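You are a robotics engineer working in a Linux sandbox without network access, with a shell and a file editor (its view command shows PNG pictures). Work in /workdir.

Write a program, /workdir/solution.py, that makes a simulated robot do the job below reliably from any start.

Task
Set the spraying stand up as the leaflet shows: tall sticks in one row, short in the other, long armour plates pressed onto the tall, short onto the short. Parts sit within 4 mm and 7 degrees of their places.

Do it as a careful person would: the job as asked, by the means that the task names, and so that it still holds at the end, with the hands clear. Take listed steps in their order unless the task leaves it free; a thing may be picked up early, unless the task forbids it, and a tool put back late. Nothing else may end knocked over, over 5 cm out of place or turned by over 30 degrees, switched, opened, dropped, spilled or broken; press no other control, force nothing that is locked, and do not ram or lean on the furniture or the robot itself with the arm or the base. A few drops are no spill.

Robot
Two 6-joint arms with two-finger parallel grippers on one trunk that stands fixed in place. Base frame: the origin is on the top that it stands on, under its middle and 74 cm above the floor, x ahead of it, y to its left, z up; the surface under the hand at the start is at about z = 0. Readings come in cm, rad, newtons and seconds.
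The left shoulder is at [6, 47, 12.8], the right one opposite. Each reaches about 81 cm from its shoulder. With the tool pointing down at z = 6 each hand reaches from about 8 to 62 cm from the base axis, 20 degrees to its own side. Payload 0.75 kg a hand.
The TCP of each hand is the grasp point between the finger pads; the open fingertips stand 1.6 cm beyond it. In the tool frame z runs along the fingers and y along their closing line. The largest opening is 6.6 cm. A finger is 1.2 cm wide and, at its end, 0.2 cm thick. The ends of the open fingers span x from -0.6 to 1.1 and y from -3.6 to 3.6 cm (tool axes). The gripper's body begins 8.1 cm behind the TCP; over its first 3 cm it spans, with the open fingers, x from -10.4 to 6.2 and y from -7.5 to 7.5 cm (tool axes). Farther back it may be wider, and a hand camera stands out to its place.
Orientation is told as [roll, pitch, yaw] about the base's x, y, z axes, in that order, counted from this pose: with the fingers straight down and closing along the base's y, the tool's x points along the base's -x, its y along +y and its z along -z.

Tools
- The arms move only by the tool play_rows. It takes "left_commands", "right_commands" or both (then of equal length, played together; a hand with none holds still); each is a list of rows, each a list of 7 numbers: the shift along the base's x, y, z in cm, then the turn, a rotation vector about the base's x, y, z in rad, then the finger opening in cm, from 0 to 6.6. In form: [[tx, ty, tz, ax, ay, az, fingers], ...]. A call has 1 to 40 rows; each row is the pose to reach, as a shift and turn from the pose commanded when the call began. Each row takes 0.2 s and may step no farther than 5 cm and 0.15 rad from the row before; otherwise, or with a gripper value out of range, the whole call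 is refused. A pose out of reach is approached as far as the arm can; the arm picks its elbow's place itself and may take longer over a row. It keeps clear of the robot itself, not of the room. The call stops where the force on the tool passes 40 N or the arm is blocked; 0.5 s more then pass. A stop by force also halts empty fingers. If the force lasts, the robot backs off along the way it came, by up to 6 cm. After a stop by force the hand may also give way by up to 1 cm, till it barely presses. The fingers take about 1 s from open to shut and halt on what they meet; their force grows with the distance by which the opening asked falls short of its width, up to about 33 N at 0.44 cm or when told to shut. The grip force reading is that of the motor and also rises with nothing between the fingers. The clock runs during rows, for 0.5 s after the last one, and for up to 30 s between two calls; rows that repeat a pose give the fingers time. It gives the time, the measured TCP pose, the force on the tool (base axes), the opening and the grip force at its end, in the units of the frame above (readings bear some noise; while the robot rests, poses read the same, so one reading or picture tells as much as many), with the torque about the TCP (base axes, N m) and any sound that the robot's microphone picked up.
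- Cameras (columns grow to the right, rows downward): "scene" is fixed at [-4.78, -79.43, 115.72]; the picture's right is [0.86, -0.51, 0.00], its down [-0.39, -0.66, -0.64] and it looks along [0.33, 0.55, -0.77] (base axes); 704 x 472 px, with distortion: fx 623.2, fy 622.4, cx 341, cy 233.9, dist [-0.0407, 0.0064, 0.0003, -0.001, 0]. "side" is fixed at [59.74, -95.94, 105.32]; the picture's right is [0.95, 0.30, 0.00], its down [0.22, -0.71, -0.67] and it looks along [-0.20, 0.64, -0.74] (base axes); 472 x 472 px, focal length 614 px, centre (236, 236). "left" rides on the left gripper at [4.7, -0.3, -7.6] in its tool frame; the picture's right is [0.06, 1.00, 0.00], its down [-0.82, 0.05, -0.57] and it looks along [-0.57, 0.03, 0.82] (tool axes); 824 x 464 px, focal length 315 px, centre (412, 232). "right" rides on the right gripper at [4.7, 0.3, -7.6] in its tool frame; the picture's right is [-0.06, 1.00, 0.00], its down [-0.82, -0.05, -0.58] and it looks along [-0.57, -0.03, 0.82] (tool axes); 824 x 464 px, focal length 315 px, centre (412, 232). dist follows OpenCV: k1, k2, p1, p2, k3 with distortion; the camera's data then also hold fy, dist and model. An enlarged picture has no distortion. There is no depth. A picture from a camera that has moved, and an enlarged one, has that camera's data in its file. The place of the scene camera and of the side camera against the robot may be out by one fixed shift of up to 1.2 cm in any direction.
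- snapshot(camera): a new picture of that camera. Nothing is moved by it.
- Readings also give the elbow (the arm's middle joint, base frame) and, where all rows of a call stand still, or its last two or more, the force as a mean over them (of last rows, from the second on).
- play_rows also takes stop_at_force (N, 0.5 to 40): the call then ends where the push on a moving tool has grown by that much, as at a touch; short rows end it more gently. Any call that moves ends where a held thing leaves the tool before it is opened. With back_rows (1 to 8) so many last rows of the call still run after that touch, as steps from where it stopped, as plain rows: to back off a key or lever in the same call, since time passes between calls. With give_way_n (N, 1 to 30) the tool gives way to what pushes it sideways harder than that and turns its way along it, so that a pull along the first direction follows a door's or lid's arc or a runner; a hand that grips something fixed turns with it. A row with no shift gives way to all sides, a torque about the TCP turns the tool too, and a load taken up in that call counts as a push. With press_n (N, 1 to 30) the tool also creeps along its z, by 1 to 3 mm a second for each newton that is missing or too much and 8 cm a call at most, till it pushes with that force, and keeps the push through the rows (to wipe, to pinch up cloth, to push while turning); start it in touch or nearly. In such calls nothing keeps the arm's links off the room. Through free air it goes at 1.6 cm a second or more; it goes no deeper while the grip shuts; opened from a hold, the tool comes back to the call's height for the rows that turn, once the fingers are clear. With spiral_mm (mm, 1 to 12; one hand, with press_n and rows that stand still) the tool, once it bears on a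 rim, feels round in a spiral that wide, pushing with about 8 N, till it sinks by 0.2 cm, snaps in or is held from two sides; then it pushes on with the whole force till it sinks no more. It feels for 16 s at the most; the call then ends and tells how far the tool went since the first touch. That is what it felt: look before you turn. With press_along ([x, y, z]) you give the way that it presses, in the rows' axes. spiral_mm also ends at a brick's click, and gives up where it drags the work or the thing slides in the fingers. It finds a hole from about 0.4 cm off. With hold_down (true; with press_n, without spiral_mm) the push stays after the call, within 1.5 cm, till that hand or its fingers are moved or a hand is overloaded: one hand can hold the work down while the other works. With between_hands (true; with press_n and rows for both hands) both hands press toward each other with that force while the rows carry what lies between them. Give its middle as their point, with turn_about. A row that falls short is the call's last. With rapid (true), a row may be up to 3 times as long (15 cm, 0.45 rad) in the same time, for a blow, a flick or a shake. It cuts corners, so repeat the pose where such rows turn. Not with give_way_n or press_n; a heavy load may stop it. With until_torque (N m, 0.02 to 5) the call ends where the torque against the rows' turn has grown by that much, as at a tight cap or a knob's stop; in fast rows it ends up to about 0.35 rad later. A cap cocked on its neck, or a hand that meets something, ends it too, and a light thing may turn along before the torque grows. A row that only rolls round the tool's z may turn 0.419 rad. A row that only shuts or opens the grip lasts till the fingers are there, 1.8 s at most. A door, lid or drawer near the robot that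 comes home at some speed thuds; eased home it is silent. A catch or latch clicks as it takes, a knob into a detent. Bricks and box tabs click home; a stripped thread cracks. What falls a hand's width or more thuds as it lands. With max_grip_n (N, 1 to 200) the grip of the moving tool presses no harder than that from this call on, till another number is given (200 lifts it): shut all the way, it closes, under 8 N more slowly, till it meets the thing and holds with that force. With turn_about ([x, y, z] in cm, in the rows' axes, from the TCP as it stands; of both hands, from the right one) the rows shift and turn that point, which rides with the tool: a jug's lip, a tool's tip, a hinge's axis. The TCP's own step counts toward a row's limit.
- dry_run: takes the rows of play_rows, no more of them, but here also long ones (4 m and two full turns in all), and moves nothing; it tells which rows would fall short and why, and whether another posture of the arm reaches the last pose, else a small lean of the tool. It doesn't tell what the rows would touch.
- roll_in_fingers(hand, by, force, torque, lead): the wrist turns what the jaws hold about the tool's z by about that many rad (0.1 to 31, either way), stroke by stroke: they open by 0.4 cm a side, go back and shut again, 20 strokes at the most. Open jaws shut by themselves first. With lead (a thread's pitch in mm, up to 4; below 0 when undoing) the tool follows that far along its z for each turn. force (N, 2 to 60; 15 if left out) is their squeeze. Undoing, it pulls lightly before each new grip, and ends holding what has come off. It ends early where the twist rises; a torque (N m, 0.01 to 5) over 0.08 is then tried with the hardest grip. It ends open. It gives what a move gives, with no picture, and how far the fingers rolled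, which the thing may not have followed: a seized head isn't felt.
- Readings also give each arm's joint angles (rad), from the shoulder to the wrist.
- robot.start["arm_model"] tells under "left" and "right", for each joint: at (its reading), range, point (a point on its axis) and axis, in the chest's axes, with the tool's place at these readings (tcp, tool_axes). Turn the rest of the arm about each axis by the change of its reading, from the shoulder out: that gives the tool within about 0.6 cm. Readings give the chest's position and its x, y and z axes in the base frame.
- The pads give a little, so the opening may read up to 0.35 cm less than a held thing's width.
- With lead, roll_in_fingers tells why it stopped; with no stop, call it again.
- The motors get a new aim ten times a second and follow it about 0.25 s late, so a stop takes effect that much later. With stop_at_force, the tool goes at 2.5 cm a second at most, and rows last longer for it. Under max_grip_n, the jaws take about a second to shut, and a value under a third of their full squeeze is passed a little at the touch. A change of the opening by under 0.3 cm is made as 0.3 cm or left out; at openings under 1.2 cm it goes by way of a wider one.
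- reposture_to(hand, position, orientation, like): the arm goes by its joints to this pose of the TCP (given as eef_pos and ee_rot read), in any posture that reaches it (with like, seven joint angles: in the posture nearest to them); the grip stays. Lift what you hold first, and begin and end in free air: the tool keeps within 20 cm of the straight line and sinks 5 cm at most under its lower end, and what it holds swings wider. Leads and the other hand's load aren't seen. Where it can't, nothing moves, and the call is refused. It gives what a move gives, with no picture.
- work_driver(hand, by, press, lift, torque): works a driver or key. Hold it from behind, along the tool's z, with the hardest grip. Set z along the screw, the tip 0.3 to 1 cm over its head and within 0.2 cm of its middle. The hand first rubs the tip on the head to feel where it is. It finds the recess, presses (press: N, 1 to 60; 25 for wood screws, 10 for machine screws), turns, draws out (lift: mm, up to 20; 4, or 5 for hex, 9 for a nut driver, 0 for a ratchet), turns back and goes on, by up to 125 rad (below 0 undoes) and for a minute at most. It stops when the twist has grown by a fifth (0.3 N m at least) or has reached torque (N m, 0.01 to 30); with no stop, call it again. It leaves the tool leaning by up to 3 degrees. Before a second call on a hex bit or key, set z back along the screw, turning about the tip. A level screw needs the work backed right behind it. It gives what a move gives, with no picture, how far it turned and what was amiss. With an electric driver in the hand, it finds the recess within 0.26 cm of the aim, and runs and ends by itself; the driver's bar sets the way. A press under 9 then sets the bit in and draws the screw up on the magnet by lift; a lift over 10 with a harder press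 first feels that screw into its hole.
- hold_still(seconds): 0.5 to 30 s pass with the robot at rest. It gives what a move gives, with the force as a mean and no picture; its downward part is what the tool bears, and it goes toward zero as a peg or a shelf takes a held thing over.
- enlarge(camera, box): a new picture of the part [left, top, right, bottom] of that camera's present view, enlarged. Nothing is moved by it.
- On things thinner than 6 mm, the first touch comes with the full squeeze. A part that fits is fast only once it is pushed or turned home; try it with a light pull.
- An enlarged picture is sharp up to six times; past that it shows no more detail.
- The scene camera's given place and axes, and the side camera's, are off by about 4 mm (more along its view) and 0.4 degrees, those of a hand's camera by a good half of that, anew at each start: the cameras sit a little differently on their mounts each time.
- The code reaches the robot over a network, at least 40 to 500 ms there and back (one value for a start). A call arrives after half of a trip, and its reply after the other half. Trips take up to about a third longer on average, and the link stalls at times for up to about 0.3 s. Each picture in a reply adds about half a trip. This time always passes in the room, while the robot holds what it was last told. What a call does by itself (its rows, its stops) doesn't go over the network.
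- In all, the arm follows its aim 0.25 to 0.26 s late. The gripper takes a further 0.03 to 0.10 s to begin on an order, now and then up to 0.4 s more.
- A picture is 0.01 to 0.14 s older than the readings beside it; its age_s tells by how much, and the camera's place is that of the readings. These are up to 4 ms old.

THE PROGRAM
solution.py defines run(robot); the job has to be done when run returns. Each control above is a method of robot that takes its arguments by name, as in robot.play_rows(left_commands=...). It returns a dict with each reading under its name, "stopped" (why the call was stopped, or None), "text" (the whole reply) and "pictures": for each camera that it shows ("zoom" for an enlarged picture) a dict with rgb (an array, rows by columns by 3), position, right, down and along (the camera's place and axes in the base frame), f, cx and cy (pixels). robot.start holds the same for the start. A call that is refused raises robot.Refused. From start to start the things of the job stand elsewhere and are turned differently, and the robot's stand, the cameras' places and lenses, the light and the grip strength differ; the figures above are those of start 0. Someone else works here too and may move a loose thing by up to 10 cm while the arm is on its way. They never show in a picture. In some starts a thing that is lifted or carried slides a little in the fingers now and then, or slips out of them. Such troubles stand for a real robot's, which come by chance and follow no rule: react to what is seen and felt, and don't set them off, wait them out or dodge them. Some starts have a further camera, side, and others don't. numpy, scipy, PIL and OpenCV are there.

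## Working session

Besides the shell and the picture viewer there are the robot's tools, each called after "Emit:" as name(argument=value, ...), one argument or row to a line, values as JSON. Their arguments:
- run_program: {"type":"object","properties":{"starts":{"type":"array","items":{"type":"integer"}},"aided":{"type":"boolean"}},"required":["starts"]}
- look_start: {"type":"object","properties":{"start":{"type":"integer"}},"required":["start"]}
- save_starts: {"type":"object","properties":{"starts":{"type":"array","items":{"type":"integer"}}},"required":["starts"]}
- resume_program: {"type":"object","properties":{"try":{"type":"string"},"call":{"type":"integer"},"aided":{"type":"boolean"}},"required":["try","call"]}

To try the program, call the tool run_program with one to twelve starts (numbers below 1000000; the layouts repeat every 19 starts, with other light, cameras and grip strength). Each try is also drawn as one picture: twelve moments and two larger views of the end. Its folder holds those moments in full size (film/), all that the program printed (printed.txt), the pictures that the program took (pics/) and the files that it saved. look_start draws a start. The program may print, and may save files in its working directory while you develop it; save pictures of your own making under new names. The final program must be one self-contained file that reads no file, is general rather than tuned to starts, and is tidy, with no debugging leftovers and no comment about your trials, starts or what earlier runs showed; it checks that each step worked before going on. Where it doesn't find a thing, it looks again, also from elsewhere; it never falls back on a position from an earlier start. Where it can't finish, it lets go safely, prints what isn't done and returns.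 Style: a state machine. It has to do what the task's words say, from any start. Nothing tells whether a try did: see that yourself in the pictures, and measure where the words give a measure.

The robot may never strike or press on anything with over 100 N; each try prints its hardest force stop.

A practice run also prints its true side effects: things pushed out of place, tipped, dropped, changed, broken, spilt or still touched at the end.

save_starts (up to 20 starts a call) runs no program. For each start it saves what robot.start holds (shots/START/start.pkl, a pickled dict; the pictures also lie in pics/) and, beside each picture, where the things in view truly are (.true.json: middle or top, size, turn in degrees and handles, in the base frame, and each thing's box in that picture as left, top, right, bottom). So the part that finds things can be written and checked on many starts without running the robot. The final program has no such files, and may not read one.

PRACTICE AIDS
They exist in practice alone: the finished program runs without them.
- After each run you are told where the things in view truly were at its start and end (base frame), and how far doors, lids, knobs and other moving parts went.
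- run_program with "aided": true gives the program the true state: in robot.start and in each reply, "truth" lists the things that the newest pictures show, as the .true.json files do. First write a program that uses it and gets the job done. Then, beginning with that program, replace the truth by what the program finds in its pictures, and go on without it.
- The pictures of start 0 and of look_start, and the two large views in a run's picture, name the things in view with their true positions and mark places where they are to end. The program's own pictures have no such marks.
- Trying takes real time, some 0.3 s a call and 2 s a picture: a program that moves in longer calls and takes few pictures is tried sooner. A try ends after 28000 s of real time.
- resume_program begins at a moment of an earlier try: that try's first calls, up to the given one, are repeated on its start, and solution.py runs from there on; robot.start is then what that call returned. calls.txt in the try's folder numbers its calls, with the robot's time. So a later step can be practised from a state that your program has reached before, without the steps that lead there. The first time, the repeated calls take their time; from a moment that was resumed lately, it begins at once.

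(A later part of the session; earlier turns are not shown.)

```bash
cd /workdir; ls; ls src dev; cat dev/build.sh; cat src/10_head.py src/20_kin.py src/25_arm.py
```

```text
__pycache__
dev
pics
runs
shots
solution.py
src
start0
v
dev:
a1.py
a10.py
a11.py
a12.py
a13.py
a14.py
a15.py
a16.py
a17.py
a18.py
a19.py
a2.py
a20.py
a21.py
a22.py
a3.py
a4.py
a5.py
a6.py
a7.py
a8.py
a9.py
base.py
build.sh
lib.py
lv.py
m1.py
t1.py
ut.py
x0.py
x1.py
x1r.py
x2r.py
x3r.py
zz.py

src:
10_head.py
20_kin.py
25_arm.py
30_view.py
40_locate.py
50_things.py
60_world.py
#!/bin/bash
cd /workdir; cat src/*.py > dev/lib.py; cat src/*.py "$@" > solution.py; python3 -m py_compile solution.py
"""Sets up the spraying stand: tall sticks, long plates, short sticks, short plates.

The arms are calibrated as they work, from what the hand cameras see of the
mat's grid and the stand's rings. Every part is located, picked, measured in
the fingers, put in its place and then checked in a new picture.
Lengths are in cm, angles in rad; poses are 4 x 4 matrices in the base frame.
"""
import copy
import itertools
from dataclasses import dataclass, field

import cv2
import numpy as np
from scipy.ndimage import gaussian_filter1d
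from scipy.optimize import least_squares
from scipy.spatial.transform import Rotation

DEG = np.pi / 180
PIXEL_CENTRE = 0.5
EX, EY, EZ = np.eye(3)
CORNERS = np.array(list(itertools.product((-1, 1), repeat=3)))

# Sizes of the things on the table.
MAT_HALF = np.array([15.0, 40.0])
MAT_TOP = 0.8
GRID_STEP = 5.0
GRID_MARGIN = 2.0
STAND_HALF = np.array([5.8, 11.3])
STAND_TOP = 3.2
HOLE_PITCH = 5.4
RING_RADIUS = 0.78
RACK_HALF = np.array([1.8, 10.5, 0.95])
RACK_TOP = 2.7
RACK_HOLES = np.array([[0, y, RACK_HALF[2]] for y in (-7.5, -2.5, 2.5, 7.5)])
LEAFLET_WIDTH, LEAFLET_LENGTH, LEAFLET_SLOPE = 42.5, 28.0, 56 * DEG
HOLES = np.array([[row * HOLE_PITCH / 2, col * HOLE_PITCH / 2, STAND_TOP]
                  for row in (1, -1) for col in (-3, -1, 1, 3)])


class Trouble(Exception):
    """A step did not work; the state machine decides what to do about it."""


# ---------------------------------------------------------------- geometry

def unit(v):
    v = np.asarray(v, float)
    return v / np.maximum(np.linalg.norm(v, axis=-1, keepdims=True), 1e-12)


def rot(vector):
    return Rotation.from_rotvec(vector).as_matrix()


def rotvec(matrix):
    return Rotation.from_matrix(matrix).as_rotvec()


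def pose(position=(0, 0, 0), rotation=None):
    T = np.eye(4)
    T[:3, 3] = position
    if rotation is not None:
        T[:3, :3] = rotation
    return T


def flat_pose(x, y, yaw, z=0.0):
    return pose((x, y, z), rot(EZ * yaw))


def inv(T):
    return pose(-T[:3, :3].T @ T[:3, 3], T[:3, :3].T)


def apply(T, points):
    return np.asarray(points, float) @ T[:3, :3].T + T[:3, 3]


def shifted(T, shift):
    return pose(T[:3, 3] + shift, T[:3, :3])


def nudged(T, step):
    """T shifted by step[:3] and turned by step[3:], both in its own axes."""
    return T @ pose(step[:3], rot(step[3:]))


def offset(A, B):
    """The step that nudges A onto B."""
    D = inv(A) @ B
    return np.r_[D[:3, 3], rotvec(D[:3, :3])]


def angle_between(a, b):
    return float(np.arccos(np.clip(unit(a) @ unit(b), -1, 1)))


def angle_about(axis, a, b):
    """Signed angle about axis from a to b; a and b may be stacks of vectors."""
    a = a - (a @ axis)[..., None] * axis
    b = b - (b @ axis)[..., None] * axis
    return np.arctan2(np.cross(a, b) @ axis, np.sum(a * b, -1))


def wrap(angle):
    return (angle + np.pi) % (2 * np.pi) - np.pi


def orthonormal(columns):
    u, _, v = np.linalg.svd(np.array(columns, float).T)
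    return u @ v


def camera_pose(picture):
    return pose(picture["position"], orthonormal([picture[key] for key in ("right", "down", "along")]))


def tool_rotation(yaw, lean=0.0):
    """Fingers down, then leant towards the heading yaw; the camera trails behind."""
    return rot(EZ * yaw) @ rot(-EY * lean) @ np.diag([-1.0, 1.0, -1.0])


# -------------------------------------------------------------- kinematics

class Kinematics:
    """Forward and inverse kinematics of one arm, for stacks of postures."""
    MOVING = [0, 1, 3, 4, 5, 6]

    def __init__(self, model, chest):
        self.q0 = np.array(model["at"])[self.MOVING]
        self.limits = np.array(model["range"])[self.MOVING]
        self.points = np.array(model["point"])[self.MOVING] + chest
        self.axes = unit(np.array(model["axis"])[self.MOVING])
        self.tool = pose(np.array(model["tcp"]) + chest, orthonormal(model["tool_axes"]))
        self.cross = np.array([np.cross(np.eye(3), axis) for axis in self.axes])
        self.shoulder, elbow, wrist = self.points[[1, 2, 4]]
        self.wrist_in_tool = apply(inv(self.tool), wrist)
        outward = unit((wrist - self.shoulder) * [1, 1, 0])
        bones = np.array([elbow - self.shoulder, wrist - elbow])
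        self.lengths = np.linalg.norm(bones, axis=1)
        upper, fore = np.arctan2(bones[:, 2], bones @ outward)
        self.angles0 = np.array([np.arctan2(outward[1], outward[0]), upper, fore - upper])
        self.signs = np.sign([self.axes[0, 2], *(self.axes[1:3] @ np.cross(outward, EZ))])
        self.bend0 = angle_about(self.axes[4], self.axes[3], self.axes[5])

    def _turn(self, joint, angle):
        K, angle = self.cross[joint], np.asarray(angle)[..., None, None]
        return np.eye(3) + np.sin(angle) * K + (1 - np.cos(angle)) * (K @ K)

    def chain(self, q):
        """Tool poses, and a point and the axis of every joint."""
        q = np.asarray(q, float)
        R = np.broadcast_to(np.eye(3), q.shape[:-1] + (3, 3))
        t = np.zeros(q.shape[:-1] + (3,))
        points, axes = [], []
        for j in range(6):
            points.append(R @ self.points[j] + t)
            axes.append(R @ self.axes[j])
            R = R @ self._turn(j, q[..., j] - self.q0[j])
            t = points[-1] - R @ self.points[j]
        T = np.zeros(q.shape[:-1] + (4, 4))
        T[..., :3, :3], T[..., :3, 3], T[..., 3, 3] = R, t, 1
        return T @ self.tool, np.stack(points, -2), np.stack(axes, -2)

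    def forward(self, q):
        return self.chain(q)[0]

    def inverse(self, T):
        """Elbow-up postures for the tool poses T; NaN where out of reach."""
        R = T[..., :3, :3]
        wrist = R @ self.wrist_in_tool + T[..., :3, 3] - self.shoulder
        span = np.linalg.norm(wrist, axis=-1)
        a, b = self.lengths
        with np.errstate(invalid="ignore"):
            upper = np.arcsin(wrist[..., 2] / span) + np.arccos((a * a + span ** 2 - b * b) / (2 * a * span))
            elbow = -np.arccos((span ** 2 - a * a - b * b) / (2 * a * b))
        angles = np.stack([np.arctan2(wrist[..., 1], wrist[..., 0]), upper, elbow], -1)
        turn = np.zeros(span.shape + (6,))
        turn[..., :3] = wrap(angles - self.angles0) * self.signs
        arm = self._turn(0, turn[..., 0]) @ self._turn(1, turn[..., 1]) @ self._turn(2, turn[..., 2])
        rest = np.swapaxes(arm, -1, -2) @ R @ self.tool[:3, :3].T
        roll_axis = rest @ self.axes[5]
        bend = np.arccos(np.clip(roll_axis @ self.axes[3], -1, 1))
        turn[..., 4] = np.sign(self.bend0) * bend - self.bend0
        bent = self._turn(4, turn[..., 4])
        turn[..., 3] = angle_about(self.axes[3], bent @ self.axes[5], roll_axis)
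        rest = np.swapaxes(self._turn(3, turn[..., 3]) @ bent, -1, -2) @ rest
        turn[..., 5] = angle_about(self.axes[5], self.axes[4], rest @ self.axes[4])
        return wrap(self.q0 + turn)

    def comfort(self, q):
        """Least room left (rad) to a joint limit, a stretched elbow or a straight wrist."""
        limits = np.minimum(q - self.limits[:, 0], self.limits[:, 1] - q).min(-1)
        elbow = -(self.angles0[2] + self.signs[2] * (q[..., 2] - self.q0[2])) - 0.35
        wrist = np.abs(self.bend0 + q[..., 4] - self.q0[4]) - 0.25
        return np.nan_to_num(np.minimum(limits, np.minimum(elbow, wrist)), nan=-9.0)

    def gravity_arms(self, q):
        """Lever of the hand's weight about each joint, in units of 30 cm."""
        T, points, axes = self.chain(q)
        centre = T[..., :3, 3] - 12 * T[..., :3, 2] - 2 * T[..., :3, 0]
        return np.sum(axes * np.cross(centre[..., None, :] - points, -EZ), -1) / 30


class Calibration:
    """Kalman filter over both arms' errors and the stand's place on the mat."""
    OFFSET, SAG, PLAY, BASE, EYE = slice(0, 6), slice(6, 12), slice(12, 18), slice(18, 21), slice(21, 27)
    SIZE = 27
    PLAY_SIGMA = np.array([1.5, 1.5, 1.5, 2.5, 2.5, 3.0]) * 1e-3

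    def __init__(self, names, stand):
        per_arm = np.r_[np.array([2, 2, 2, 4, 4, 4]) * DEG, 0, 0.01, 0.01, 0.02, 0.02, 0,
                        self.PLAY_SIGMA, 1.5, 1.5, 0.4, [0.25] * 3, [0.3 * DEG] * 3]
        self.blocks = {name: slice(3 + i * self.SIZE, 3 + (i + 1) * self.SIZE) for i, name in enumerate(names)}
        self.x = np.r_[stand, np.zeros(self.SIZE * len(names))]
        self.P = np.diag(np.r_[0.5, 0.5, 1.0 * DEG, np.tile(per_arm, len(names))] ** 2)

    @property
    def stand(self):
        return flat_pose(*self.x[:3])

    def errors(self, name):
        return self.x[self.blocks[name]]

    def forget_play(self, name, travel):
        """The play in a joint changes as the arm moves on."""
        keep = np.exp(-(np.abs(travel) + 0.3 * np.abs(travel).max()) / 0.15)
        index = np.arange(len(self.x))[self.blocks[name]][self.PLAY]
        self.x[index] *= keep
        self.P[index] *= keep[:, None]
        self.P[:, index] *= keep
        self.P[index, index] += (1 - keep ** 2) * self.PLAY_SIGMA ** 2


# -------------------------------------------------------------------- arms

WIDE_OPEN = 6.6
FINGER_TIP = 1.65
# Cross-sections of a finger in tool axes: z, x from, x to, gap behind the pad, thickness.
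FINGER = np.array([[FINGER_TIP, -0.35, 0.7, 0.0, 0.2], [0.0, -1.0, 0.95, 0.05, 0.9], [-2.0, -2.0, 1.45, 0.2, 1.8],
                   [-4.6, -3.2, 2.5, 0.4, 2.7], [-5.6, -3.0, 2.4, 0.4, 2.7]])


def finger_corners(opening, side, sections=FINGER):
    return np.array([[x, side * (opening / 2 + y), z]
                     for z, x0, x1, y0, y1 in sections for x in (x0, x1) for y in (y0, y1)])


class Arm:
    """One arm: where its hand truly is, and moves that allow for the joints' friction."""
    FRICTION = np.array([2.5, 9.5, 7.0, 3.0, 3.0, 2.5]) * 1e-3

    def __init__(self, robot, name, calibration):
        self.robot, self.name, self.calibration = robot, name, calibration
        start = robot.start
        self.kin = Kinematics(start["arm_model"][name], np.array(start["chest position"]))
        self.side = np.sign(self.kin.shoulder[1])
        self.slack = np.zeros(6)
        self.grip = WIDE_OPEN
        self.read(start)
        picture = start["pictures"][name]
        self.eye = inv(self.kin.forward(self.q)) @ camera_pose(picture)
        self.q_seen = self.q

    def read(self, reply):
        angles = Rotation.from_euler("xyz", reply[self.name + "_ee_rot"]).as_matrix()
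        q = self.kin.inverse(pose(reply[self.name + "_eef_pos"], angles @ tool_rotation(0)))
        joints = np.array(reply[self.name + "_joint angles"])[Kinematics.MOVING]
        self.q = q if np.all(np.abs(q - joints) < 0.02) else joints
        self.opening = reply[self.name + "_opening"]
        self.force = np.array(reply[self.name + "_force"])

    def _bias(self, q, errors):
        C = Calibration
        return errors[..., C.OFFSET] + errors[..., C.PLAY] + errors[..., C.SAG] * self.kin.gravity_arms(q)

    def tool_at(self, q, errors=None):
        """The true tool pose at these joint readings."""
        errors = self.calibration.errors(self.name) if errors is None else errors
        T = self.kin.forward(q + self._bias(q, errors))
        T[..., :3, 3] += errors[..., Calibration.BASE]
        return T

    def camera_in_tool(self, errors=None):
        errors = self.calibration.errors(self.name) if errors is None else errors
        return nudged(self.eye, errors[Calibration.EYE])

    @property
    def tool(self):
        return self.tool_at(self.q)

    def joints_for(self, T):
        """The joint readings at which the tool truly has the poses T."""
        errors = self.calibration.errors(self.name)
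        T = np.array(T)
        T[..., :3, 3] -= errors[Calibration.BASE]
        q = self.kin.inverse(T)
        return q - self._bias(q - errors[Calibration.OFFSET], errors)

    def play(self, commands, grips=None, **options):
        """Sends joint commands as rows; returns why the call stopped, or None."""
        origin = self.kin.forward(self.q + self.slack)
        poses = self.kin.forward(commands)
        grips = np.full(len(poses), self.grip) if grips is None else grips
        rows = np.c_[poses[:, :3, 3] - origin[:3, 3], rotvec(poses[:, :3, :3] @ origin[:3, :3].T), grips]
        self.reply = self.robot.play_rows(**{self.name + "_commands": rows.tolist()}, **options)
        self.read(self.reply)
        self.grip = float(grips[-1])
        self.slack = np.zeros(6) if self.reply["stopped"] else commands[-1] - self.q
        return self.reply["stopped"]

    def _eased(self, a, b, speed):
        """Joint commands from a to b, gentle at both ends and within the limits of a row."""
        poses = self.kin.forward(np.linspace(a, b, 21))
        shift = np.linalg.norm(np.diff(poses[:, :3, 3], axis=0), axis=1).max() * 20
        turn = np.linalg.norm(rotvec(poses[1:, :3, :3] @ poses[:-1, :3, :3].swapaxes(1, 2)), axis=1).max() * 20
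        count = max(1, int(np.ceil(max(shift / speed, turn / 0.135))))
        pace = np.ones(1) if count == 1 else np.r_[0.5, np.ones(count - 1), 0.5]
        return a + (np.cumsum(pace) / pace.sum())[:, None] * (b - a)

    def _lead(self, start, goal, slack):
        """How far the command has to lie beyond the goal for each joint to get there."""
        way = goal - start
        return slack + (np.sign(way) * self.FRICTION - slack) * ramp(np.abs(way), 0.0008, 0.003)

    def move(self, waypoints, grip=None, speed=4.0):
        """Moves through joint waypoints."""
        self.grip = self.grip if grip is None else grip
        q, slack, commands = self.q, self.slack, []
        for goal in waypoints:
            lead = self._lead(q, goal, slack)
            commands += list(self._eased(q + slack, goal + lead, speed))
            way, q, slack = goal - q, goal, lead
        commands.append(commands[-1])
        for part in np.array_split(np.array(commands), -(-len(commands) // 22)):
            stopped = self.play(part)
            if stopped:
                raise Trouble(f"the {self.name} arm was stopped: {stopped}")
        self.slack = np.where(np.abs(way) > 0.015, slack, np.clip(self.slack, -self.FRICTION, self.FRICTION))

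    def line(self, T, step=1.5):
        """Joint waypoints on the straight way to the pose T."""
        start, way = self.tool, offset(self.tool, T)
        count = int(np.ceil(max(np.linalg.norm(way[:3]) / step, np.linalg.norm(way[3:]) / 0.1, 1)))
        return self.joints_for([nudged(start, way * k / count) for k in range(1, count + 1)])

    def trim(self, point, target, along, tolerance=0.07, tries=4):
        """Brings a point of the tool onto the line through target, by the joints that stick least."""
        across = np.eye(3) - np.outer(along, along)
        ease = np.array([1.0, 0.0, 0.0, 1.5, 2.0, 0.0])
        for attempt in range(tries + 1):
            here = apply(self.tool, point)
            miss = across @ (target - here)
            if np.linalg.norm(miss) < tolerance or attempt == tries:
                return np.linalg.norm(miss)
            _, pivots, axes = self.kin.chain(self.q)
            J = across @ np.cross(axes, here - pivots).T * ease
            self.move([self.q + ease * (J.T @ np.linalg.solve(J @ J.T + 9 * np.eye(3), miss))], speed=1.0)

    def set_grip(self, opening, rows=3):
        return self.play(np.tile(self.q + self.slack, (rows, 1)), np.full(rows, opening))
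```

```bash
cd /workdir; cat src/30_view.py src/40_locate.py
```

```text
# ---------------------------------------------------------------- pictures

# Log colour ratios (red / green, blue / green), counted from the plates' grey.
CHROMA = {"mat": (-0.375, 0.40), "wood": (0.195, -0.28), "grey": (0.0, 0.0),
          "red": (0.96, -0.19), "yellow": (0.33, -1.10)}


def log_colours(rgb):
    logs = np.log(cv2.GaussianBlur(rgb.astype(np.float32), (0, 0), 0.8) + 4)
    return np.dstack([logs[..., 0] - logs[..., 1], logs[..., 2] - logs[..., 1], logs[..., 1]])


def white_balance(rgb):
    """A camera's colour cast and exposure, from the blue of the mat."""
    logs = log_colours(rgb)
    blue = (logs[..., 1] - logs[..., 0] > 0.35) & (logs[..., 2] > np.log(45))
    if blue.mean() < 0.01:
        return None
    return (np.median(logs[blue], 0) - [*CHROMA["mat"], 0]).astype(np.float32)


def ramp(value, low, high):
    return np.clip((value - low) / (high - low), 0, 1)


def sample(image, pixels):
    """Bilinear values of an image at an array of pixel positions; bytes count from 0 to 1."""
    flat = np.nan_to_num(pixels.reshape(-1, 2), nan=-9.0).clip(-9, 9999).astype(np.float32)
    padded = np.pad(flat, ((0, -len(flat) % 512 + 512), (0, 0))).reshape(-1, 512, 2)
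    values = cv2.remap(image, padded, None, cv2.INTER_LINEAR) / np.float32(255 if image.dtype == np.uint8 else 1)
    return values.reshape((-1,) + image.shape[2:])[:len(flat)].reshape(pixels.shape[:-1] + image.shape[2:])


def grown(mask, pixels):
    kernel = np.ones((2 * abs(pixels) + 1,) * 2, np.uint8)
    return cv2.dilate(mask, kernel) if pixels > 0 else cv2.erode(mask, kernel)


class View:
    """One picture, with its camera's pose T and its pixels sorted by colour."""

    def __init__(self, picture, balance):
        self.T = camera_pose(picture)
        self.f, self.centre = picture["f"], np.array([picture["cx"], picture["cy"]]) - PIXEL_CENTRE
        rgb = np.ascontiguousarray(picture["rgb"])
        if "dist" in picture:
            given = np.array([[self.f, 0, self.centre[0]], [0, picture["fy"], self.centre[1]], [0, 0, 1]])
            plain = np.array([[self.f, 0, self.centre[0]], [0, self.f, self.centre[1]], [0, 0, 1]])
            rgb = cv2.undistort(rgb, given, np.array(picture["dist"], float), None, plain)
        self.rgb = (cv2.GaussianBlur(rgb.astype(np.float32), (0, 0), 0.6) * 256).astype(np.uint16)
        logs = log_colours(rgb) - balance
        a, b, light = cv2.split(logs)
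        lit = ramp(light, -1.5, -1.1)
        grey = (ramp(b - a, -0.33, -0.21) * ramp(b - a, 0.42, 0.26) * ramp(np.abs(a + b), 0.3, 0.2)
                * ramp(light, -0.75, -0.45))
        masks = {
            "mat": ramp(b - a, 0.38, 0.55) * lit,
            "wood": ramp(np.hypot(a - 0.22, b + 0.32), 0.24, 0.16) * lit,
            "grey": grey,
            "white": grey * ramp(light, -0.1, 0.2),
            "dark": ramp(light, -0.6, -0.8),
            "red": ramp(a, 0.45, 0.65) * ramp(a + b, 0.15, 0.35) * ramp(light + a, -1.2, -0.8),
            "yellow": ramp(-b, 0.62, 0.80) * ramp(-b - a, 0.25, 0.42) * lit,
            "free": np.pad(np.ones(np.array(a.shape) - 4), 2),
        }
        self.masks = {name: (mask * 255).astype(np.uint8) for name, mask in masks.items()}
        self.tool = None

    @property
    def eye(self):
        return self.T[:3, 3]

    def blank(self):
        return np.zeros_like(self.masks["free"])

    def silhouette(self, points, image=None):
        """Paints the convex hull of these points, as far as they lie before the camera."""
        image = self.blank() if image is None else image
        pixels = self.project(points)
        pixels = pixels[np.isfinite(pixels).all(1)]
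        if len(pixels) > 2:
            cv2.fillConvexPoly(image, cv2.convexHull(pixels.round().astype(np.int32)), 255)
        return image

    def hide_fingers(self, opening):
        cover = self.blank()
        for side in (-1, 1):
            self.silhouette(apply(self.tool, finger_corners(opening, side)), cover)
        near = grown(cover, 10) * (self.masks["dark"] > 127)
        self.masks["free"] = np.pad(~grown(grown(cover, -5) | near, 1)[2:-2, 2:-2], 2)

    def cropped(self, centre, radius):
        """The part of the view that shows this ball, or None."""
        depth = (centre - self.eye) @ self.T[:3, 2]
        if depth < 2:
            return None
        pixel, size = self.project(centre), np.array(self.rgb.shape[1::-1])
        reach = radius * self.f * np.linalg.norm(centre - self.eye) / depth ** 2 + 12
        low, high = (np.clip(pixel + sign * reach, 0, size).astype(int) for sign in (-1, 1))
        if np.any(high - low < 12):
            return None
        crop, window = copy.copy(self), np.s_[low[1]:high[1], low[0]:high[0]]
        crop.centre, crop.rgb = self.centre - low, self.rgb[window].copy()
        crop.masks = {name: mask[window].copy() for name, mask in self.masks.items()}
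        return crop

    def pixel_grid(self, step):
        height, width = self.rgb.shape[:2]
        return np.stack(np.meshgrid(np.arange(0, width, step), np.arange(0, height, step)), -1)

    def scale_at(self, point):
        """Pixels for each cm."""
        return self.f / max((point - self.eye) @ self.T[:3, 2], 1.0)

    def project(self, points):
        local = (np.asarray(points, float) - self.eye) @ self.T[:3, :3]
        depth = np.where(local[..., 2:] > 0.5, local[..., 2:], np.nan)
        return local[..., :2] / depth * self.f + self.centre

    def rays(self, pixels):
        xy = (np.asarray(pixels, float) - self.centre) / self.f
        return np.concatenate([xy, np.ones(xy.shape[:-1] + (1,))], -1) @ self.T[:3, :3].T

    def on_level(self, pixels, z):
        rays = self.rays(pixels)
        return self.eye + rays * (z - self.eye[2]) / np.minimum(rays[..., 2:], -1e-3)

    def colour_at(self, name, points):
        return sample(self.masks[name], self.project(points))

    def shows(self, points):
        return self.colour_at("free", points) > 0.99

    def _normals(self, points, outward, tangents):
        """Pixels of edge points, the edges' normals there, and how these pixels follow a shift."""
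        pixels = self.project(points)
        along = unit(self.project(points + 0.01 * tangents) - pixels)
        normals = along[:, ::-1] * [1, -1]
        if outward is not None:
            normals *= np.sign(np.sum((self.project(points + 0.01 * outward) - pixels) * normals, 1))[:, None]
        return pixels, along, normals

    def gradient(self, points, normals):
        """Pixels moved along the normals for each cm that the points are shifted."""
        local = (points - self.eye) @ self.T[:3, :3]
        rows = np.c_[normals, -np.sum(normals * local[:, :2], 1) / local[:, 2]]
        return (rows * self.f / local[:, 2:]) @ self.T[:3, :3].T

    def trace(self, points, tangents, outward, colour, reach):
        """Seeks near each point an edge of this colour or, with outward None, a bright line on it.

        Returns which points found one, their normals and the pixels where they found it.
        """
        pixels, along, normals = self._normals(points, outward, tangents)
        steps = np.arange(-reach - 3, reach + 3.01, 0.5)
        line = pixels[:, None] + steps[:, None] * normals[:, None]
        free = sample(self.masks["free"], line)
        mask = sample(self.masks[colour], line)
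        profile = sum(sample(self.rgb, line + s * along[:, None]) for s in (-1.5, 0, 1.5)) / (3 * 256)
        inner, outer = np.roll(mask, 5, 1), np.roll(mask, -5, 1)
        if outward is None:
            logs = np.log(profile[..., 0] + profile[..., 1] + 10)
            strength = (gaussian_filter1d(logs, 1.5, 1) - gaussian_filter1d(logs, 5.0, 1)) / 0.012
            gate = inner * outer
        else:
            strength = np.linalg.norm(gaussian_filter1d(profile, 1.5, 1, order=1), axis=2) / 2.0
            gate = np.maximum(inner, np.roll(mask, 3, 1)) * (1 - 0.7 * outer)
            strength = strength ** 0.5
        peaks = (strength >= np.roll(strength, 1, 1)) & (strength > np.roll(strength, -1, 1))
        score = strength * gate * peaks * np.roll(free, 4, 1) * np.roll(free, -4, 1)
        score = np.nan_to_num(score * (np.abs(steps) <= reach) * (1 - 0.35 * (steps / reach) ** 2))
        best = np.clip(score.argmax(1), 1, len(steps) - 2)
        index = np.arange(len(points))
        before, top, after = (strength[index, best + k] for k in (-1, 0, 1))
        fine = np.clip((after - before) / np.maximum(2 * (2 * top - before - after), 1e-6), -0.5, 0.5)
        found = score[index, best] > 0.8
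        return found, normals[found], (pixels + (steps[best] + 0.5 * fine)[:, None] * normals)[found]


def robust_weights(residuals, scale):
    return 1 / (1 + (residuals / scale) ** 2) ** 2


def segment(a, b, step):
    """Evenly spread points on a line, and its direction at each."""
    a, b = np.asarray(a, float), np.asarray(b, float)
    count = max(1, round(np.linalg.norm(b - a) / step))
    points = a + ((np.arange(count) + 0.5) / count)[:, None] * (b - a)
    return points, np.tile(unit(b - a), (count, 1))


def circle(centre, radius, count):
    """Points on a level circle, with its tangents and outward directions."""
    angles = np.arange(count) * 2 * np.pi / count
    outward = np.c_[np.cos(angles), np.sin(angles), np.zeros(count)]
    return centre + radius * outward, np.cross(EZ, outward), outward


def stacked(pieces):
    return [np.concatenate(column) for column in zip(*pieces)]


# ------------------------------------------------- the mat, the stand, the hand

def top_view(view, colour, z, low, high, scale):
    """A colour mask laid flat at height z: rows along x, columns along y."""
    xs, ys = (np.arange(low[k], high[k], 1 / scale) for k in (0, 1))
    points = np.stack([*np.meshgrid(xs, ys, indexing="ij"), np.full((len(xs), len(ys)), z)], -1)
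    return view.colour_at(colour, points) * view.shows(points)


def mat_border(step):
    corners = np.c_[np.array([[1, 1], [-1, 1], [-1, -1], [1, -1]]) * MAT_HALF, np.full(4, MAT_TOP)]
    points, tangents = stacked(segment(corners[k - 1], corners[k], step) for k in range(4))
    return points, tangents, np.cross(tangents, EZ)


def mat_grid():
    x1, y1 = MAT_HALF - GRID_MARGIN
    xs, ys = (np.arange(-half + GRID_STEP, half - 1, GRID_STEP) for half in MAT_HALF)
    return stacked([segment((x, -y1, MAT_TOP), (x, y1, MAT_TOP), 0.7) for x in xs]
                   + [segment((-x1, y, MAT_TOP), (x1, y, MAT_TOP), 0.7) for y in ys])


def border_match(view, cameras, mats):
    """How well the mat's outline fits the picture, for each pair of camera and mat poses."""
    points, _, outward = mat_border(2.5)
    frames = np.linalg.inv(cameras) @ mats
    contrast = (view.masks["mat"] / np.float32(255) - view.masks["wood"] / np.float32(255)) * (view.masks["free"] > 0)
    total = 0
    for depth in (-2.5, -1.2, -0.4, 0.4, 1.2, 2.5):
        local = (points + depth * outward) @ np.swapaxes(frames[:, :3, :3], 1, 2) + frames[:, None, :3, 3]
        pixels = local[..., :2] / np.maximum(local[..., 2:], 0.5) * view.f + view.centre
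        total = total - np.sign(depth) * sample(contrast, pixels).sum(1)
    return total / (6 * len(points))


def find_mat(views):
    """The mat's pose from the fixed cameras, or None."""
    scale, low, high = 2, np.array([-15.0, -90.0]), np.array([90.0, 90.0])
    contrast = sum(top_view(view, "mat", MAT_TOP, low, high, scale)
                   - top_view(view, "wood", MAT_TOP, low, high, scale) for view in views) / len(views)
    cells = np.moveaxis(np.mgrid[-100:101, -100:101], 0, -1) / scale
    best = (0.0, None)
    for yaw in np.arange(-45, 45.1, 0.5) * DEG:
        beyond = np.max(np.abs(cells @ rot(EZ * yaw)[:2, :2]) - MAT_HALF, -1)
        kernel = np.clip(-beyond * scale, -1, 1) * (beyond < 4)
        scores = cv2.filter2D(contrast, -1, kernel / np.abs(kernel).sum(), borderType=cv2.BORDER_CONSTANT)
        if scores.max() > best[0]:
            best = scores.max(), flat_pose(*(np.unravel_index(scores.argmax(), scores.shape) + low * scale) / scale, yaw)
    return best[1] if best[0] > 0.3 else None


def find_stand(views, mat):
    """x, y and yaw of the stand from its white rings, or None."""
    scale = 6
    low, high = mat[:2, 3] - MAT_HALF, mat[:2, 3] + MAT_HALF
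    radii = np.hypot(*np.mgrid[-10:11, -10:11]) / scale
    ring, surround = (radii > 0.45) & (radii < RING_RADIUS), (radii > 1.1) & (radii < 1.65)
    votes = []
    for view in views:
        white = top_view(view, "white", STAND_TOP, low, high, scale)
        other = sum(top_view(view, name, STAND_TOP, low, high, scale) for name in ("white", "mat", "wood"))
        votes.append(np.maximum(0, cv2.filter2D(white, -1, ring / ring.sum())
                                - 2 * cv2.filter2D(other, -1, surround / surround.sum())))
    votes = cv2.GaussianBlur(np.max(votes, 0), (0, 0), 1.5)
    peaks = np.argwhere((votes > 0.15) & (votes == cv2.dilate(votes, np.ones((15, 15))))) / scale + low
    best = None
    for a, b in itertools.permutations(peaks, 2):
        if abs(np.linalg.norm(b - a) - 3 * HOLE_PITCH) < 0.7 and b[1] > a[1]:
            yaw = np.arctan2(a[0] - b[0], b[1] - a[1])
            for first in (0, 4):
                place = np.r_[a - apply(flat_pose(0, 0, yaw), HOLES[first])[:2], yaw]
                misses = np.linalg.norm(apply(flat_pose(*place), HOLES)[:, None, :2] - peaks, axis=2).min(1)
                if np.sum(misses < 0.6) >= 7 and (best is None or np.median(misses) < best[0]):
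                    best = np.median(misses), place
    return None if best is None else best[1]


class Locator:
    """Finds a hand camera's true pose from the mat and the stand, and learns the arm's errors from it."""
    FLOOR = np.diag(np.r_[[0.015] * 3, [0.04 * DEG] * 3, 0.01, 0.01, 0.03 * DEG] ** 2)

    def __init__(self, calibration, mat):
        self.calibration, self.mat = calibration, mat
        self.stand_known = False
        self.grid, self.border = mat_grid(), mat_border(0.7)
        self.rings = stacked(circle(hole, RING_RADIUS, 20) for hole in HOLES)

    def _place(self, arm, view, q, x):
        """Sets the view's poses by the state x; returns how camera and stand follow that state."""
        block = self.calibration.blocks[arm.name]
        errors = x[block] + np.vstack([np.zeros(Calibration.SIZE), 1e-5 * np.eye(Calibration.SIZE)])
        tools = arm.tool_at(q, errors)
        cameras = tools @ np.array([arm.camera_in_tool(e) for e in errors])
        view.tool, view.T = tools[0], cameras[0]
        H = np.zeros((9, len(x)))
        H[:3, block] = (cameras[1:, :3, 3] - view.eye).T / 1e-5
        H[3:6, block] = rotvec(cameras[1:, :3, :3] @ view.T[:3, :3].T).T / 1e-5
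        H[6:, :3] = np.eye(3)
        return H

    def _marks(self, view, x, reach):
        """Found marks: their points in their own frame, whether on the stand, normals and pixels."""
        kinds = [(self.mat, *self.grid, None, "mat"), (self.mat, *self.border, "mat")]
        if self.stand_known:
            kinds.append((flat_pose(*x[:3]), *self.rings, "white"))
        marks = []
        for frame, local, tangents, outward, colour in kinds:
            points, R = apply(frame, local), frame[:3, :3]
            use = view.shows(points) & (np.linalg.norm(points - view.eye, axis=1) < 55)
            limit = min(reach, 5) if colour == "white" else reach
            found, normals, pixels = view.trace(points[use], tangents[use] @ R.T,
                                                None if outward is None else outward[use] @ R.T, colour, limit)
            weight = 0.3 if outward is not None and colour == "mat" else 1.0
            marks.append((local[use][found], np.full(found.sum(), colour == "white"), normals, pixels,
                          np.full(found.sum(), weight)))
        return stacked(marks)

    def _fit(self, arm, view, q, x, reaches):
        """Iterated Kalman update from the state x; returns the state, its covariance and the marks that fit."""
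        x0, P = self.calibration.x, self.calibration.P
        H = self._place(arm, view, q, x)
        for reach in reaches:
            local, on_stand, normals, pixels, trust = self._marks(view, x, reach)
            for scale in (max(0.7 * reach, 2.0), max(0.35 * reach, 1.2)):
                points = np.where(on_stand[:, None], apply(flat_pose(*x[:3]), local), apply(self.mat, local))
                misses = np.nan_to_num(np.sum((pixels - view.project(points)) * normals, 1), nan=99)
                G = view.gradient(points, normals)
                swing = np.cross(points - [*x[:2], 0], G)[:, 2]
                A = np.c_[-G, -np.cross(points - view.eye, G), np.c_[G[:, :2], swing] * on_stand[:, None]]
                weighted = A.T * trust * robust_weights(misses, scale) / 1.5 ** 2
                blur = np.linalg.inv(np.eye(9) + weighted @ A @ self.FLOOR)
                information, pull = blur @ weighted @ A, blur @ weighted @ misses
                gain = P @ H.T @ np.linalg.inv(np.eye(9) + information @ H @ P @ H.T)
                x = x0 + gain @ (pull + information @ H @ (x - x0))
                H = self._place(arm, view, q, x)
        P = P - gain @ information @ H @ P
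        return x, (P + P.T) / 2, int(np.sum(np.abs(misses) < 1.2)), len(misses)

    def _guesses(self, arm, view, q):
        """Likely states of an arm that is not calibrated yet, by the mat's outline."""
        calibration, random = self.calibration, np.random.default_rng(0)
        block = calibration.blocks[arm.name]
        states = random.multivariate_normal(calibration.x, calibration.P, 2500, method="eigh")
        for spread in (0.4, 0.2, 0.1, None):
            cameras = arm.tool_at(q, states[:, block]) @ arm.camera_in_tool()
            best = states[np.argsort(border_match(view, cameras, self.mat))[::-1][:20]]
            if spread is None:
                best[:, block][:, Calibration.EYE] = calibration.x[block][Calibration.EYE]
                return best[:5]
            noise = random.multivariate_normal(0 * calibration.x, calibration.P, 1000, method="eigh")
            states = np.repeat(best, 50, 0) + spread * noise

    def locate(self, arm, view):
        """Sets the view's true pose; returns how many marks bear it out."""
        calibration = self.calibration
        q = arm.kin.inverse(view.T @ inv(arm.eye))
        q = q if np.all(np.abs(q - arm.q) < 0.02) else arm.q
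        calibration.forget_play(arm.name, q - arm.q_seen)
        arm.q_seen = q
        H = self._place(arm, view, q, calibration.x)
        view.hide_fingers(arm.opening)
        variances = np.diag(H @ calibration.P @ H.T)
        doubt = view.f * np.sqrt(variances[:3].max() / 20 ** 2 + variances[3:6].max())
        starts = self._guesses(arm, view, q) if doubt > 8 else [calibration.x]
        reaches = (12, 8, 4, 3) if doubt > 2.5 else (6, 3)
        x, P, fitting, total = max((self._fit(arm, view, q, x, reaches) for x in starts), key=lambda fit: fit[2])
        good = fitting >= max(0.6 * total, 120 if doubt > 8 else 25)
        if good:
            calibration.x, calibration.P = x, P
        self._place(arm, view, q, calibration.x)
        view.hide_fingers(arm.opening)
        return fitting if good else 0
```

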